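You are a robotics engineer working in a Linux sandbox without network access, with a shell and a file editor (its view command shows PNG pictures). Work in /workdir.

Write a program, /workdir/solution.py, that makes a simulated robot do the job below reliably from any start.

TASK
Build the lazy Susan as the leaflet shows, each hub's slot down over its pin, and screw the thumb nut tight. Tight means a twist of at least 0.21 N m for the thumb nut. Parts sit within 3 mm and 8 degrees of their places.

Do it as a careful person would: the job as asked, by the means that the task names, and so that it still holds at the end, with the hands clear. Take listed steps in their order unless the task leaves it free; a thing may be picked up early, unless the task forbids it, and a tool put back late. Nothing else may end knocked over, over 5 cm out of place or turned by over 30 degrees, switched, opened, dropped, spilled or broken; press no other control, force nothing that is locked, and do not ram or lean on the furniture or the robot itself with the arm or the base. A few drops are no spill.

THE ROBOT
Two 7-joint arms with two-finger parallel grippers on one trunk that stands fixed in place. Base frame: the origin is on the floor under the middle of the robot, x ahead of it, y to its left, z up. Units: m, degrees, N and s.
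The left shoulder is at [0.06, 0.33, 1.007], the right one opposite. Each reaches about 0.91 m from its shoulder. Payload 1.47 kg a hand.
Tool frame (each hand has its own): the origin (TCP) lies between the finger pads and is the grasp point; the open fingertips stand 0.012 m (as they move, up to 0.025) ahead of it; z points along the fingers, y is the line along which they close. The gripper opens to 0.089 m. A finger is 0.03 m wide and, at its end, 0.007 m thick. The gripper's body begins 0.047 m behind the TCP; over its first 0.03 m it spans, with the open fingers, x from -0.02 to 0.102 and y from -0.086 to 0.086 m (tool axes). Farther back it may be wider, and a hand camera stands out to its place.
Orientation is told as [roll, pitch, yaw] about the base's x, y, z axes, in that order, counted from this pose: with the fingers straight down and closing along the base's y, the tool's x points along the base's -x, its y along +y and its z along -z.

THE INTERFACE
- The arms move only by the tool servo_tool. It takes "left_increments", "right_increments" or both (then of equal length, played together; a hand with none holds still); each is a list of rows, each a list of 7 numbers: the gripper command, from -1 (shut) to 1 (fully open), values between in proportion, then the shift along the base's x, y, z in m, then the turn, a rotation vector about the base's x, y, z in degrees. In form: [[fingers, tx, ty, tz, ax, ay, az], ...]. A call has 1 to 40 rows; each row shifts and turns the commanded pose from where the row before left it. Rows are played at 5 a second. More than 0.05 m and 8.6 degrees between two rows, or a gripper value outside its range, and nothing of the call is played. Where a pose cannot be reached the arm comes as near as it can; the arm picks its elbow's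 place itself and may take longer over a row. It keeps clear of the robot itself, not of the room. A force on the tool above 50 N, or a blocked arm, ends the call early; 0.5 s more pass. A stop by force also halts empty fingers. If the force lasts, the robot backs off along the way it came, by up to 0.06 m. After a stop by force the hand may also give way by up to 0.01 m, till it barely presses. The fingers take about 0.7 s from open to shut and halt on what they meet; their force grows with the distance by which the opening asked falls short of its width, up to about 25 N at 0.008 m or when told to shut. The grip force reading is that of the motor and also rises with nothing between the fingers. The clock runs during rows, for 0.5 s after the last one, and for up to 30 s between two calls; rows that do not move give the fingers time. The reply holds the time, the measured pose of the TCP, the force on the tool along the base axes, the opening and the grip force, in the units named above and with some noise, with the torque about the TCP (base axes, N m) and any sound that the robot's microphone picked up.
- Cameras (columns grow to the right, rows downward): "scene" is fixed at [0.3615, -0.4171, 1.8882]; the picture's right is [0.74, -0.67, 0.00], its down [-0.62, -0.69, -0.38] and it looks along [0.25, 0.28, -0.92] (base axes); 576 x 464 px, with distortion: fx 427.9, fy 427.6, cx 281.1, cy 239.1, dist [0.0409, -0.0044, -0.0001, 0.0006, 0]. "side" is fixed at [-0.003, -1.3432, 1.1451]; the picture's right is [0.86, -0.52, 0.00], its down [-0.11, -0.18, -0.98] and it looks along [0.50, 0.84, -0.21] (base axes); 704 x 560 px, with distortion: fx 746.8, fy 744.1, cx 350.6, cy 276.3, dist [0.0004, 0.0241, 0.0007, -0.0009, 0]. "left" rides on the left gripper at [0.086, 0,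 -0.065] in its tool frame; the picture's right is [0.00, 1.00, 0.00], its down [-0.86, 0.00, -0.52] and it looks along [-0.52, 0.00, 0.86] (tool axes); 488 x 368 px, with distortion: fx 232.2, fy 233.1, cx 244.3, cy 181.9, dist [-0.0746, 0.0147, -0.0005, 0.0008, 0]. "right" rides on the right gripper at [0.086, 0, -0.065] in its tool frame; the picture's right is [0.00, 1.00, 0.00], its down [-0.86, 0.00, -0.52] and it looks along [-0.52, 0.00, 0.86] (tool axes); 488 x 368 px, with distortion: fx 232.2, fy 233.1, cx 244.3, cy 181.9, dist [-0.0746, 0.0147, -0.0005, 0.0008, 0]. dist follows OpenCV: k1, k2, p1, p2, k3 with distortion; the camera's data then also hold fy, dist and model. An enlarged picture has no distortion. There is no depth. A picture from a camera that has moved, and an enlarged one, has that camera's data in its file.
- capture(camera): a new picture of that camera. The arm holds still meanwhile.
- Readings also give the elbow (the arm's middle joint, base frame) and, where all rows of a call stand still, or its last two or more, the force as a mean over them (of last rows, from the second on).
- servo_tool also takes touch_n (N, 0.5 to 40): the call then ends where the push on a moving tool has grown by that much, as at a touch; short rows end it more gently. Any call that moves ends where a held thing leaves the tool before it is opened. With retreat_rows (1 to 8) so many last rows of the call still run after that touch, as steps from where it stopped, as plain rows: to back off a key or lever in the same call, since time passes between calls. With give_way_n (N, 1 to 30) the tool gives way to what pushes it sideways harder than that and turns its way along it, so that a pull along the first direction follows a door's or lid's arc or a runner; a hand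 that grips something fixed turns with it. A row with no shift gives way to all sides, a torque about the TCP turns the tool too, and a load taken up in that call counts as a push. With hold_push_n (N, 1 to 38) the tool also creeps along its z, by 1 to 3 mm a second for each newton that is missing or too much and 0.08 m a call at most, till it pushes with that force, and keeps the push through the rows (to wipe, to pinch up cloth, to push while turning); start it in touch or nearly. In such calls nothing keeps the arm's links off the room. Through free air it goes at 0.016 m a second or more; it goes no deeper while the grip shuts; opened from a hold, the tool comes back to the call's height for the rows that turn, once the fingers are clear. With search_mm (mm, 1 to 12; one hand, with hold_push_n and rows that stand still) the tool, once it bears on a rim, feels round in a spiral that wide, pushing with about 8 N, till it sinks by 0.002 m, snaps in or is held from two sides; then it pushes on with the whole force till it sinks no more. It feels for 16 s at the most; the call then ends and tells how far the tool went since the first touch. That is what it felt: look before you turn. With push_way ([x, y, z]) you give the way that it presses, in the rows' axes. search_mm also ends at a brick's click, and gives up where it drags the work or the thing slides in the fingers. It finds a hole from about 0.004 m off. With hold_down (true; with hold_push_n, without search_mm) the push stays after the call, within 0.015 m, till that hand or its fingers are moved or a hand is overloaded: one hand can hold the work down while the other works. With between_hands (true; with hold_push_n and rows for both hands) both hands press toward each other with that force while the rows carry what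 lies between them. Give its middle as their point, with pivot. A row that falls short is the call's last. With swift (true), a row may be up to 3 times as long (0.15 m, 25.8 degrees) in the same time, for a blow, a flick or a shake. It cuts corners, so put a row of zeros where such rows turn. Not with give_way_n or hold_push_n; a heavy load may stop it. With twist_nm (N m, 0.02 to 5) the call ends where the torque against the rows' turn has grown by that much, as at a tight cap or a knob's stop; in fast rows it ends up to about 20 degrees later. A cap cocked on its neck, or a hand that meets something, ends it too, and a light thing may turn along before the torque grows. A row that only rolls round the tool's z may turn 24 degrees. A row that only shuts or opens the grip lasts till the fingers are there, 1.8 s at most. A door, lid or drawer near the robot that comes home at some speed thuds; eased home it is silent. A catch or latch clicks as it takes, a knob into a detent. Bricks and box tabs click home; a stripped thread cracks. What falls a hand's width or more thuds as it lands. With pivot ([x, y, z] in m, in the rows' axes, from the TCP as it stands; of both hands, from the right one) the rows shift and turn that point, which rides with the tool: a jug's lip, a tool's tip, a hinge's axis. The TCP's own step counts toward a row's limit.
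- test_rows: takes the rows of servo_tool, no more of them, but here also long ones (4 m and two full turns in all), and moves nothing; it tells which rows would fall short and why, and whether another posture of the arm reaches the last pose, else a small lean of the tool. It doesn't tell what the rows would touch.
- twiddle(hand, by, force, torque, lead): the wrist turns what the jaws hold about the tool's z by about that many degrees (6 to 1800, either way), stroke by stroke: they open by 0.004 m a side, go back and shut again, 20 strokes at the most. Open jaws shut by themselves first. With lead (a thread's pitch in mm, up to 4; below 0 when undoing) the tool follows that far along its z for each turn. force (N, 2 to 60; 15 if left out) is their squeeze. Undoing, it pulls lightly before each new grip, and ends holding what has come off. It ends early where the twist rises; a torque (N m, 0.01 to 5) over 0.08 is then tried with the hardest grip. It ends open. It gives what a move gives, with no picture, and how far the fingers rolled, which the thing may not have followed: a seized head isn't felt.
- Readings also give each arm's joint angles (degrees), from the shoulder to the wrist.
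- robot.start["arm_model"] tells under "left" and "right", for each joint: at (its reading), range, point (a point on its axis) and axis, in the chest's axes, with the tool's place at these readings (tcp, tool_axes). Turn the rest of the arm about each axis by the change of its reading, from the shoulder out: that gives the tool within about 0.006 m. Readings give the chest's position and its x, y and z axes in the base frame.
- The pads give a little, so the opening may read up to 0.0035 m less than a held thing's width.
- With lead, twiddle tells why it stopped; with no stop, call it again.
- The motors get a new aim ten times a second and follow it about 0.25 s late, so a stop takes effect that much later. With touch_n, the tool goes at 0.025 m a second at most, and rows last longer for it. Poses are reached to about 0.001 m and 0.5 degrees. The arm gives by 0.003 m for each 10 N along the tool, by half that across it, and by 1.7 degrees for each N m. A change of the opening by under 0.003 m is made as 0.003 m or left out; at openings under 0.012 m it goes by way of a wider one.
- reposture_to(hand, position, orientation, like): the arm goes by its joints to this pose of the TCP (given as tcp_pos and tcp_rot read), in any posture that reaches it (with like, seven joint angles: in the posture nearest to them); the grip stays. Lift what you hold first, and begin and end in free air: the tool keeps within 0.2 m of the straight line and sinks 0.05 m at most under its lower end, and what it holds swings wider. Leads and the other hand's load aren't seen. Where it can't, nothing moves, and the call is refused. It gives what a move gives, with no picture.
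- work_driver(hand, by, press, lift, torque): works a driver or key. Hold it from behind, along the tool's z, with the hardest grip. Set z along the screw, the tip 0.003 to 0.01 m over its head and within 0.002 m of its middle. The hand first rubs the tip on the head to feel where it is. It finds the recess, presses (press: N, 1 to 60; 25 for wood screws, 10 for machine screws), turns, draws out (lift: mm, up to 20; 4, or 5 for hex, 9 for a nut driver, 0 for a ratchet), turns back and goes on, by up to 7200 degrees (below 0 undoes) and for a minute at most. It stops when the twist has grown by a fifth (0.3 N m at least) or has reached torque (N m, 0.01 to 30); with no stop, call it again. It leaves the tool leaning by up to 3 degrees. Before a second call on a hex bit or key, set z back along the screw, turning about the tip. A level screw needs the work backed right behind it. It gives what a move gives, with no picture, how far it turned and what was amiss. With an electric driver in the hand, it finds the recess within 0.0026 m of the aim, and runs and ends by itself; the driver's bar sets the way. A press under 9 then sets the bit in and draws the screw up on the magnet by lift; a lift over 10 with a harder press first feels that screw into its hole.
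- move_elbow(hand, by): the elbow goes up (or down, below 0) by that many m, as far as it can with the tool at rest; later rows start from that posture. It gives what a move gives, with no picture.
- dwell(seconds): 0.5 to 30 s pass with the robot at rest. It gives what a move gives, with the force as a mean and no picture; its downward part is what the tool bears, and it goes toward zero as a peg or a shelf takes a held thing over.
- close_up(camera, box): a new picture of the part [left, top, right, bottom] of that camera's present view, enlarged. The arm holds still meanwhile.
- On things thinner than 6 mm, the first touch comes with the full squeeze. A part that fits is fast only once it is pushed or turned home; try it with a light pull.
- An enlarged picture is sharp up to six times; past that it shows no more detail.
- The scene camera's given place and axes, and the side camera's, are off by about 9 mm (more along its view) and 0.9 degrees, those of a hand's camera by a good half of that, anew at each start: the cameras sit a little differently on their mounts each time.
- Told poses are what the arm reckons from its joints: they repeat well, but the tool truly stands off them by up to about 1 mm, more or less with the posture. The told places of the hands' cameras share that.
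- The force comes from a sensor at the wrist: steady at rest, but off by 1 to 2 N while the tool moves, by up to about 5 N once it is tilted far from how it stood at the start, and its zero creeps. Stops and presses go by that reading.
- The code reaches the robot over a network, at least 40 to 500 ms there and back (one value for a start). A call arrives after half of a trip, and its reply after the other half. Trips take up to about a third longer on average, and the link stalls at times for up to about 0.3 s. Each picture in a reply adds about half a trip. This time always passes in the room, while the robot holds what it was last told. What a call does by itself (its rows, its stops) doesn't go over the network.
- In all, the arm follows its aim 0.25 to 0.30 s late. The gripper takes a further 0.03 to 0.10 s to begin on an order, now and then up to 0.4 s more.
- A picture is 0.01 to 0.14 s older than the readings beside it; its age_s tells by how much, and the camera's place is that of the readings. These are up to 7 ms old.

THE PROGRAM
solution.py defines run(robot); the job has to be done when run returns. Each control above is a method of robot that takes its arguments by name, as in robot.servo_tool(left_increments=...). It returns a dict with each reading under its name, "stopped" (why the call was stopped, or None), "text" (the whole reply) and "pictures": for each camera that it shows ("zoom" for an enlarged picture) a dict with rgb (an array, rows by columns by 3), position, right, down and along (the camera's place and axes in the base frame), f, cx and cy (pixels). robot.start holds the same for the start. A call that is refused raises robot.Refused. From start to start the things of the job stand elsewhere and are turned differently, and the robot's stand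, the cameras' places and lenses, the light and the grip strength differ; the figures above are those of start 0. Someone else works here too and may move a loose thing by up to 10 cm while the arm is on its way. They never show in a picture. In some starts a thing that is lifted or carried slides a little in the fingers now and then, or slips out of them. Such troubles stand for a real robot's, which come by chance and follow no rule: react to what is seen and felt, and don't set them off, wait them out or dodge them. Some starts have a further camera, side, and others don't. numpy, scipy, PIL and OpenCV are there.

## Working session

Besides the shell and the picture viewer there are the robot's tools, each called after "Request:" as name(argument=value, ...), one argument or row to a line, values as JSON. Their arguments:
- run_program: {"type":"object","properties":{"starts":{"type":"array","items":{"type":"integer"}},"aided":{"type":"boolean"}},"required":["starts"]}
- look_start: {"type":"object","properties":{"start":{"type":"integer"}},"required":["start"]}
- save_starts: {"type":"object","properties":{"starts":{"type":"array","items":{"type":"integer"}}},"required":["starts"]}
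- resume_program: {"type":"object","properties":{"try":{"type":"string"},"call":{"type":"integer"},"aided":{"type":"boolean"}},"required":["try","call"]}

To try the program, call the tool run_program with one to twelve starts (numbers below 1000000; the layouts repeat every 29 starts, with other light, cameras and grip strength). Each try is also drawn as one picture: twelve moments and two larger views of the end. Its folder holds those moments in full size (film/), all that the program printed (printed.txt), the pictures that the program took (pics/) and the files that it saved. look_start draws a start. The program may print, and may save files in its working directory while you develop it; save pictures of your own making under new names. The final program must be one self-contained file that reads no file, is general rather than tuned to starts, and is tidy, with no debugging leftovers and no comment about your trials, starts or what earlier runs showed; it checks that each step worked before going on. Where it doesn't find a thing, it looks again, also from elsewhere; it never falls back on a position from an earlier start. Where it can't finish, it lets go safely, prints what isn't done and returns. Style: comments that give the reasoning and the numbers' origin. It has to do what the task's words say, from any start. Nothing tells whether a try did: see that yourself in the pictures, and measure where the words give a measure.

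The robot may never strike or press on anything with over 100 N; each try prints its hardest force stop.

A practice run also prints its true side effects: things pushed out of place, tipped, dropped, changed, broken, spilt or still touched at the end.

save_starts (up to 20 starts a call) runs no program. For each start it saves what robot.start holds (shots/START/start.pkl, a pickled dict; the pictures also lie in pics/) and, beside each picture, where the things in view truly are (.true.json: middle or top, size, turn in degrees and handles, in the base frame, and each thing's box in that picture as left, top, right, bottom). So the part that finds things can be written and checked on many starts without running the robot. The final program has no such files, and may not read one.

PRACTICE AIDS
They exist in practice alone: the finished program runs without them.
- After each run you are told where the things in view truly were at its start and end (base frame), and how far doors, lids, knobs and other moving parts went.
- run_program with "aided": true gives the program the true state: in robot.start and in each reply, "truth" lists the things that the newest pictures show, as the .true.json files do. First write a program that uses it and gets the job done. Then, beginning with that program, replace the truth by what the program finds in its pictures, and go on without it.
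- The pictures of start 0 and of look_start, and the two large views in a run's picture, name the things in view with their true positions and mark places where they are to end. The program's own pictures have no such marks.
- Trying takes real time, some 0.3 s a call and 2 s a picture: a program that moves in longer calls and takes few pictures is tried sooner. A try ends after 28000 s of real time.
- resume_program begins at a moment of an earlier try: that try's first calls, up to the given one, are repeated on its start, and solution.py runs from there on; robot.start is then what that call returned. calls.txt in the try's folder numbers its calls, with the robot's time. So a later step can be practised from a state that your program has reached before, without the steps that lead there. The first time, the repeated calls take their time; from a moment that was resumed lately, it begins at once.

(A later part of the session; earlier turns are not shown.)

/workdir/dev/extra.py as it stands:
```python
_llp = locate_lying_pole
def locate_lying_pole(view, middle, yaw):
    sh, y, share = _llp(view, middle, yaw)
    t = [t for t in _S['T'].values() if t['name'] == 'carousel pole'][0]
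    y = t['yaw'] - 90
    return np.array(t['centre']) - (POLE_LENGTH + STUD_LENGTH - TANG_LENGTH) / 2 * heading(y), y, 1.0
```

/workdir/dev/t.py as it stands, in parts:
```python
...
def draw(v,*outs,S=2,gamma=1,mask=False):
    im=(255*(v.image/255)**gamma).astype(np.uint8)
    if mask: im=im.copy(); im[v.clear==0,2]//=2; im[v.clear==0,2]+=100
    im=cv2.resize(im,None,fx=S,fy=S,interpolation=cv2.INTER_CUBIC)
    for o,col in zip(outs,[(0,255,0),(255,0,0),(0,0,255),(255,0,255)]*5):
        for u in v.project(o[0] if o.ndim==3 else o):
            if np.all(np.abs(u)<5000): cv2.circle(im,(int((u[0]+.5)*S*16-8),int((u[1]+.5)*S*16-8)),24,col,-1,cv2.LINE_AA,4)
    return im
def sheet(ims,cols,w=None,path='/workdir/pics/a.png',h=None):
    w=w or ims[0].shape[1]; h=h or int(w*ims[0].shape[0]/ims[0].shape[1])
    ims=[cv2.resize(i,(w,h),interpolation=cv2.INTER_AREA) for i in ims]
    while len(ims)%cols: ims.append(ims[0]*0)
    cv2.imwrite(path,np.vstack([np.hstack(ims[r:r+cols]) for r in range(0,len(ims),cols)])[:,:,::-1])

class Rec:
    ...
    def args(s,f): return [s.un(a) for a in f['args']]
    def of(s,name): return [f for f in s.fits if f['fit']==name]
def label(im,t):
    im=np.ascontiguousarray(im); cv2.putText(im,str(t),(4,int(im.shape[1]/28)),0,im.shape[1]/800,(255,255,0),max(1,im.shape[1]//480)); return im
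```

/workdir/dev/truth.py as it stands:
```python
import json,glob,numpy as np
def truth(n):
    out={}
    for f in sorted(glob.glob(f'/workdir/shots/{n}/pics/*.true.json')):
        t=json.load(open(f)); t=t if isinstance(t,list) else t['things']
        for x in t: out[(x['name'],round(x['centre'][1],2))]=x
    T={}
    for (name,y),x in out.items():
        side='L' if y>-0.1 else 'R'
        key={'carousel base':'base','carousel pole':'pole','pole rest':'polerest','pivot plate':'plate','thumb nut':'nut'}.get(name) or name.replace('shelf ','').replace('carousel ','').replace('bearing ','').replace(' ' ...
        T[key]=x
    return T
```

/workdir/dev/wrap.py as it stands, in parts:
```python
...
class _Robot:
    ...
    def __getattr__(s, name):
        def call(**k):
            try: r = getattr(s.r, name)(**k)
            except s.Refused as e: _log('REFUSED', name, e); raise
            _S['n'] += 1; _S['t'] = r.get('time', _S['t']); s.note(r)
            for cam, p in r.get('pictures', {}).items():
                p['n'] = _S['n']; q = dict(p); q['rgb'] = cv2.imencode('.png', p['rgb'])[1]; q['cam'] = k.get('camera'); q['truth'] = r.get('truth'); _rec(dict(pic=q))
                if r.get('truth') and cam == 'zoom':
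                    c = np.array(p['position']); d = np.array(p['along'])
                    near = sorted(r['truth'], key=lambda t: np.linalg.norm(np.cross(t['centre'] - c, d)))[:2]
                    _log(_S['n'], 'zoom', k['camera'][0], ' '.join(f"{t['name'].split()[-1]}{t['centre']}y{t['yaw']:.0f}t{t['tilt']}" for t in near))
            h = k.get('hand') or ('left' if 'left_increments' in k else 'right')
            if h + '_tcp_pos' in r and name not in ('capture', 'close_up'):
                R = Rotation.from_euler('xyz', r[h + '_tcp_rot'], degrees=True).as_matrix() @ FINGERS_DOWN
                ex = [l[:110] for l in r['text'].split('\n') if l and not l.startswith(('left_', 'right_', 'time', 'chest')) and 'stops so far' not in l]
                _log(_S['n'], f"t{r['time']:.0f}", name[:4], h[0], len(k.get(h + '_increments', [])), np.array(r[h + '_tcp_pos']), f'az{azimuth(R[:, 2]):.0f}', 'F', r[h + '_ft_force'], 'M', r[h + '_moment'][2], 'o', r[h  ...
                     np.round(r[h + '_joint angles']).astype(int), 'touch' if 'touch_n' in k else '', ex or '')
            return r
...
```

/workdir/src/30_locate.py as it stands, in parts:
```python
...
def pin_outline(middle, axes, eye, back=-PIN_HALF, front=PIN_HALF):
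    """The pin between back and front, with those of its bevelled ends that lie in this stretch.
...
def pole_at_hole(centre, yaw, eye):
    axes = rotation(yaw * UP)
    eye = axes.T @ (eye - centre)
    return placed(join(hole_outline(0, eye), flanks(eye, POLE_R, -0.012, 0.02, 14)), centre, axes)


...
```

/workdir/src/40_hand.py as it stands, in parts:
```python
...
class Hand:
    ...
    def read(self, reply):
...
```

View /workdir/pics/a.png

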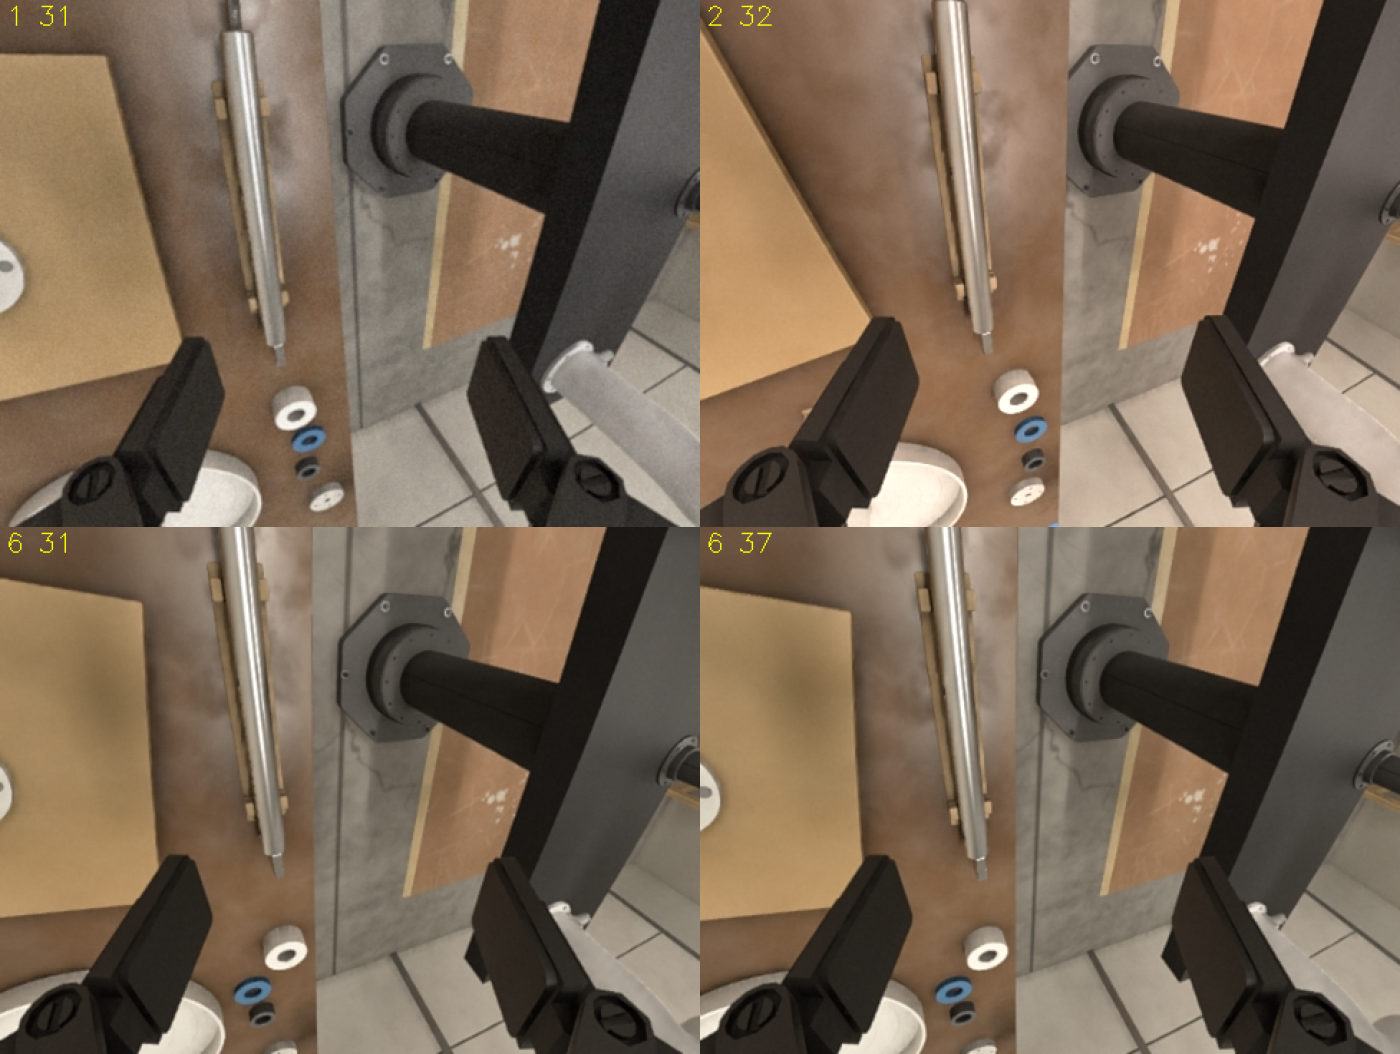

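```bash
cd /workdir; sed -i "s/and 'stops so far' not in l\]/and 'stops so far' not in l and 'joints allow' not in l]/" dev/wrap.py
cat > dev/lg.sh <<'E'
#!/bin/bash
# lg.sh run from-regex to-regex
sed -n "/$2/,/$3/p" /workdir/runs/$1/log.txt | sed -E 's/serv //; s/\["?(left|right) joints allow[^]]*\]"?\]?//; s/  +/ /g; s/\[ /[/g; s/, /,/g' | cut -c1-${4:-170}
E
chmod +x dev/lg.sh; for n in 1 4; do grep -E "locate_tang|locate_pin_|touch|zoom r.*pin.*t9[0-9]|notch|held|pole_top" runs/031_start$n/log.txt | sed -E 's/serv //; s/\["?(left|right) joints allow[^]]*\]"?\]?//; s/  +/ /g; s/\[ /[/g; s/, /,/g' | grep -v "zoom.*rest" | cut -c1-130; done
cat > dev/v1.py <<'E'
exec(open('/workdir/dev/t.py').read())
ims=[]
R=Rec('031_start2')
for f in R.of('locate_pin_in_hole')[:4]:
    vs=R.args(f)[0]; h,m,ax,sh=f['out']
    for v in vs: ims.append(label(draw(v,pole_at_hole(h,np.radians(8),v.eye),pin_outline(m,ax,v.eye,front=0)),v.n))
sheet(ims[:2]+ims[4:],3,520)
E
python3 dev/v1.py
```

```text
51 t131 r 8 [0.5787 -0.0986 0.776 ] az177 F [0.2,0.7,-0.7] M 0.06 o 0.0336 [21 48 -1 76 9 76 110] touch 
 ~ locate_tang (V62 V65) -> ([0.7559 -0.1018 0.8227] R[-0.2 0. 1.4] [0.7551 -0.103 0.7831] -5.123 0.888)
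67 t166 r 18 [0.7444 -0.119 0.8945] az57 F [2.1,-1.3,2.4] M 0.35 o 0.0189 [-19 49 29 96 108 54 -153] touch ,'stopped in row 17 (ri
81 t192 r 9 [0.6763 -0.2646 0.7766] az11 F [0.3,-1.0,1.8] M 0.11 o 0.0168 [-1 48 4 126 -8 -53 -2] touch 
87 zoom r base[0.754,-0.104,0.761]y-95t0 pin[0.705,-0.098,0.804]y-95t90
 ~ locate_pin_at_hole V87 -> ([0.7549 -0.1046 0.8016] -5.403 [0.7054 -0.0986 0.8036] R[3.9 89.5 -3.8] 0.741)
90 zoom r base[0.754,-0.104,0.761]y-95t0 pin[0.716,-0.1,0.802]y-95t90
 ~ locate_pin_at_hole V90 -> ([0.7548 -0.1047 0.8015] -5.663 [0.7166 -0.1011 0.8016] R[4. 90.8 -3.7] 0.741)
94 t209 r 11 [0.7159 -0.1014 0.8218] az-6 F [0.3,-1.1,1.3] M 0.1 o 0.006 [38 53 -4 97 61 -39 -28] touch 
99 zoom r pin[0.731,-0.102,0.8]y-94t95 base[0.754,-0.104,0.761]y-95t0
 ~ locate_pin_in_hole (V99 V100) -> ([0.7554 -0.1052 0.8014] [0.7332 -0.103 0.8 ] R[4.5 85.4 -4.9] 0.886)
105 t224 r 13 [0.716 -0.101 0.8083] az-5 F [-0.1,-1.1,1.4] M 0.09 o 0.006 [38 54 -4 97 60 -38 -27] touch 
109 zoom r base[0.754,-0.104,0.761]y-95t0 pin[0.753,-0.104,0.802]y-95t90
 ~ locate_pin_in_hole (V109 V110) -> ([0.7555 -0.1051 0.8013] [0.7542 -0.1052 0.8006] R[5.5 91.6 -5.3] 0.937)
 ~ locate_notch V114 -> (3.180 0.417)
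118 t245 r 9 [0.6514 -0.3358 0.7689] az19 F [0.6,-1.1,1.8] M 0.14 o 0.06 [-10 49 -5 125 -36 -57 7] touch 
 ~ locate_held V122 hub -> ([0.6868 -0.1148 1.0427] R[0.4 -0.7 -6.8] 0.841)
 ~ locate_pole_top V123 -> ([0.7549 -0.1052 1.0075] 0.961)
126 t258 r 18 [0.7431 -0.1067 1.0181] az9 F [0.5,-0.8,1.6] M 0.09 o 0.0423 [49 29 -25 101 62 -10 -43] touch 
127 t267 r 40 [0.7433 -0.1044 0.8256] az9 F [0.3,-4.0,2.1] M 0.13 o 0.0423 [17 50 12 102 31 -37 -26] touch ,'stopped in row 40 (ri
33 t88 r 9 [0.5651 -0.0794 0.775 ] az178 F [-0.6,0.9,1.0] M 0.05 o 0.0346 [22 48 2 78 8 75 111] touch 
 ~ locate_tang (V44 V47) -> ([0.7385 -0.1247 0.8222] R[-0.3 0.3 5.7] [0.7406 -0.1245 0.7818] -0.449 0.887)
50 t129 r 18 [0.7315 -0.1393 0.895 ] az61 F [0.3,-2.8,1.8] M 0.29 o 0.0186 [-18 47 22 97 103 62 -149] touch ,'stopped in row 18 (r
63 t157 l 9 [0.7388 0.055 0.7768] az-2 F [0.4,0.2,-0.1] M -0.04 o 0.0167 [66 76 -53 73 164 -2 -100] touch 
71 zoom r base[0.74,-0.125,0.761]y-90t0 pin[0.691,-0.125,0.802]y-90t90
 ~ locate_pin_at_hole V70 -> ([0.7407 -0.1238 0.8018] -1.231 [0.6918 -0.1241 0.8018] R[-38.8 84.3 -39.9] 0.800)
75 zoom r base[0.74,-0.125,0.761]y-90t0 pin[0.702,-0.125,0.803]y-90t90
 ~ locate_pin_at_hole V74 -> ([0.7408 -0.1239 0.8019] -1.258 [0.7025 -0.1238 0.8025] R[-38.8 83.4 -39.3] 0.745)
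77 t180 l 10 [0.6998 -0.1075 0.8145] az-24 F [0.0,-0.1,-0.4] M -0.02 o 0.0061 [84 90 -71 76 169 15 -35] touch 
84 zoom r pin[0.716,-0.126,0.8]y-89t95 base[0.74,-0.125,0.761]y-90t0
 ~ locate_pin_in_hole (V84 V85) -> ([0.7397 -0.125 0.8017] [0.715 -0.1262 0.7995] R[-3.4 83.3 3.8] 0.873)
91 t206 r 15 [0.7 -0.1245 0.8088] az-1 F [0.6,-1.5,-1.4] M 0.21 o 0.0061 [30 49 0 110 41 -43 -16] touch 
95 zoom r base[0.74,-0.125,0.761]y-90t0 pin[0.742,-0.125,0.802]y-90t90
 ~ locate_pin_in_hole (V95 V96) -> ([0.7414 -0.1251 0.8018] [0.7422 -0.1249 0.8014] R[-0.5 90.2 0.5] 0.987)
 ~ locate_notch V101 -> (-24.734 0.390)
105 t233 r 9 [0.5537 -0.323 0.7698] az-5 F [1.0,-1.6,-1.2] M 0.21 o 0.06 [9 45 -2 148 10 -72 5] touch 
 ~ locate_held V109 hub -> ([0.6755 -0.1484 1.0405] R[-0.1 -0.4 0.6] 0.855)
 ~ locate_pole_top V110 -> ([0.7414 -0.1251 1.0065] 0.908)
115 t252 r 18 [0.7301 -0.1287 1.018 ] az19 F [0.7,-2.6,-1.5] M 0.36 o 0.0433 [20 22 -14 110 -47 -17 44] touch 
116 t262 r 40 [0.7305 -0.1286 0.8262] az19 F [0.9,-2.6,-0.2] M 0.37 o 0.0433 [34 51 -28 110 -20 -42 32] touch ,'stopped in row 40 
```

View /workdir/pics/a.png

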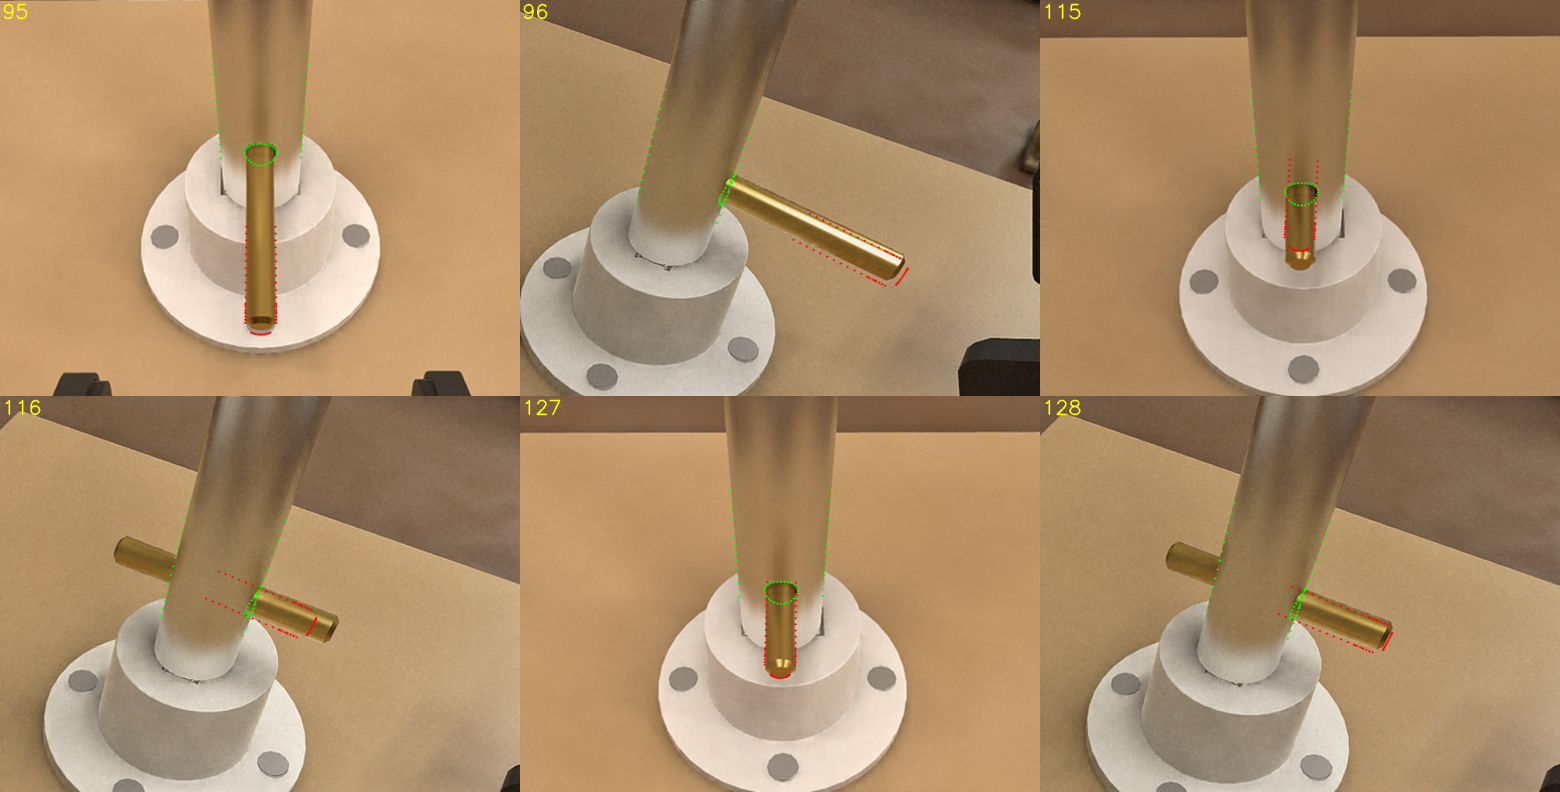

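```bash
cd /workdir && ls && wc -l src/*.py && cat build.sh && cat src/00_head.py src/10_geometry.py
```

```text
build.sh
dev
mk.sh
mont.py
pics
runs
shots
solution.py
src
start0
   71 src/00_head.py
   93 src/10_geometry.py
  171 src/20_view.py
  243 src/30_locate.py
  140 src/35_spot.py
  181 src/40_hand.py
  149 src/45_bench.py
  515 src/50_job.py
 1563 total
#!/bin/bash
# build.sh [dev [STOP]]
cd /workdir; cat src/*.py > solution.py
if [ "$1" = dev ]; then cat dev/wrap.py >> solution.py; echo "STOP = '$2'" >> solution.py; [ -f dev/extra.py ] && cat dev/extra.py >> solution.py; fi
python3 -m py_compile solution.py && rm -rf __pycache__; wc -l solution.py
"""Build the lazy Susan: pole, two tiers (pin, hub, ring, shelf, collar), pivot plate and thumb nut.

Everything is located by laying a part's known outline over the edges in the hand cameras' pictures.
Lengths are in m and angles in degrees, except inside fits, where small turns are in radians.
"""
from collections import namedtuple
from functools import partial
from itertools import product

import cv2
import numpy as np
from scipy.spatial.transform import Rotation

# ---------------------------------------------------------------- the kit, as measured in close-ups

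TABLE = 0.740                 # height of the table top
BASE_HALF, BASE_TOP = 0.1098, TABLE + 0.0114
SOCKET_TOP, SOCKET_R, FLANGE_R = TABLE + 0.042, 0.0189, 0.035
SLOT_HALF = (0.0043, 0.0096)              # the socket's slot; its long side lies along the base's y

# The pole's own frame: origin in the middle of its shoulder, z up the pole, x along the cross holes.
POLE_R, POLE_LENGTH = 0.0095, 0.2247      # from the shoulder to the top face
TANG_HALF, TANG_LENGTH = (0.004, 0.0093), 0.025
STUD_R, STUD_LENGTH, PITCH = 0.004, 0.0208, 0.00125
HOLE_R, HOLE_HEIGHTS = 0.0034, (0.020, 0.1355)
POLE_ON_REST = TABLE + 0.019              # height of its axis as it is laid out

PIN_R, PIN_HALF = 0.003, 0.025
PIN_ON_REST = TABLE + 0.0165

# radius and height are those of what the fingers take (for a shelf, its boss); bore is the hole's
# radius, bevel its lead-in; grip is how high over the part's underside the fingers' low corner goes.
Round = namedtuple("Round", "radius height bore bevel grip")
ROUND = {
    "hub": Round(0.0219, 0.022, 0.010, 0.0008, 0.005),
    "ring": Round(0.0209, 0.008, 0.010, 0.0007, 0.0018),
    "shelf": Round(0.017, 0.030, 0.010, 0.0003, 0.011),
    "collar": Round(0.0159, 0.014, 0.010, 0.0006, 0.003),
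    "plate": Round(0.0269, 0.012, 0.0044, 0.0007, 0.002),
    "nut": Round(0.0155, 0.015, 0.0045, 0.0008, 0.0035),
}
TRAY_R, TRAY_HEIGHT = 0.128, 0.026        # a shelf's rim
NOTCH_WIDTH = 0.007                       # the slot in a hub's underside
HUB_DROP = 0.006                          # a seated hub's underside is this far under its pin's axis

# ---------------------------------------------------------------- the gripper, in its tool frame

FULL_OPENING = 0.089
PAD_HALF, FINGER_THICKNESS = 0.0147, 0.0074
# A finger's pad, back and links as blocks: half width along x, then corners as (y, z) from the pad's tip.
FINGER_BLOCKS = [(0.0158, [(-0.0006, -0.0005), (0.008, -0.0005), (0.008, -0.04), (-0.0006, -0.04)]),
                 (0.0158, [(0.005, -0.0185), (0.0125, -0.0185), (0.0125, -0.04), (0.005, -0.04)]),
                 (0.021, [(0.0, -0.038), (0.016, -0.038), (0.045, -0.066), (0.045, -0.07), (0.0, -0.07)])]
# Ranges along x, y and z of the body's front, the body and wrist, the box under it and the camera.
BODY_BOXES = [((-0.02, 0.04), (-0.05, 0.05), (-0.06, -0.047)), ((-0.032, 0.045), (-0.05, 0.05), (-0.24, -0.08)),
              ((-0.054, -0.04), (-0.028, 0.028), (-0.14, -0.081)), ((0.06, 0.102), (-0.04, 0.04), (-0.09, -0.052))]
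CAMERA_AT = np.array([0.086, 0.0, -0.065])
CAMERA_AXES = np.array([[0.0, 1.0, 0.0], [-0.8561, 0.0, -0.5168], [-0.5168, 0.0, 0.8561]])

ORIGIN, UP = np.zeros(3), np.array([0.0, 0.0, 1.0])


def fingertip(opening):
    """How far the tips stand ahead of the TCP: they swing on 55 mm links, from 12 mm (open) to 25 mm."""
    return np.sqrt(0.055 ** 2 - (opening / 2 - 0.009) ** 2) - 0.030



def low_corner(opening):
    """The pads' corner that is lowest with the camera on top."""
    return np.array([-PAD_HALF, 0, fingertip(opening)])

# ---------------------------------------------------------------- geometry

def unit(v):
    return np.asarray(v, float) / np.linalg.norm(v)


def rotation(vector):
    """Rotation matrix of a rotation vector in radians."""
    angle = np.linalg.norm(vector)
    if angle < 1e-12:
        return np.eye(3)
    x, y, z = np.asarray(vector) / angle
    k = np.array([[0, -z, y], [z, 0, -x], [-y, x, 0]])
    return np.eye(3) + np.sin(angle) * k + (1 - np.cos(angle)) * k @ k


def about(axis, degrees):
    return rotation(np.radians(degrees) * unit(axis))


def yawed(degrees):
    return about(UP, degrees)


def turn_of(matrix):
    """Rotation vector in degrees."""
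    return Rotation.from_matrix(matrix).as_rotvec(degrees=True)


def swing(a, b):
    """The least rotation that takes direction a to direction b."""
    axis = np.cross(unit(a), unit(b))
    sine = np.linalg.norm(axis)
    return rotation(axis / sine * np.arctan2(sine, unit(a) @ unit(b))) if sine > 1e-9 else np.eye(3)


def heading(degrees):
    return yawed(degrees)[:, 0]


def azimuth(v):
    return float(np.degrees(np.arctan2(v[1], v[0])))


def wrap(degrees, period=360):
    return (degrees + period / 2) % period - period / 2


def at_height(p, z):
    return np.array([p[0], p[1], z])


def tool(towards, pitch=60):
    """Tool axes with the camera on top and the fingers tipped up from straight down by pitch."""
    s, c = np.sin(np.radians(pitch)), np.cos(np.radians(pitch))
    return yawed(towards) @ np.array([[c, 0, s], [0, -1, 0], [s, 0, -c]])


# An outline is an array of shape (2, n, 3): n points on a thing's edges, and the edges' directions.

def segment(a, b, n):
    a, b = np.asarray(a, float), np.asarray(b, float)
    steps = (np.arange(n)[:, None] + 0.5) / n
    return np.array([a + steps * (b - a), np.tile(unit(b - a), (n, 1))])


def arc(radius, z, n, middle=0.0, half=np.pi):
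    a = middle + half * (2 * (np.arange(n) + 0.5) / n - 1)
    return np.array([np.c_[radius * np.cos(a), radius * np.sin(a), np.full(n, z)],
                     np.c_[-np.sin(a), np.cos(a), np.zeros(n)]])


def rectangle(half_x, half_y, z, n):
    corners = np.array([[half_x, half_y, z], [-half_x, half_y, z], [-half_x, -half_y, z], [half_x, -half_y, z]])
    return join(*[segment(0.9 * a + 0.1 * b, 0.1 * a + 0.9 * b, n) for a, b in zip(corners, np.roll(corners, 1, 0))])


def flanks(eye, radius, z0, z1, n):
    """The two lines that bound a cylinder round the z axis, as seen from eye."""
    middle, half = np.arctan2(eye[1], eye[0]), np.arccos(min(radius / np.hypot(eye[0], eye[1]), 1))
    sides = [radius * np.array([np.cos(a), np.sin(a), 0]) for a in (middle - half, middle + half)]
    return join(*[segment(side + z0 * UP, side + z1 * UP, n) for side in sides])


def join(*outlines):
    return np.concatenate(outlines, axis=1)


def placed(outline, origin, axes=np.eye(3)):
    points, directions = outline @ axes.T
    return np.array([points + origin, directions])
```

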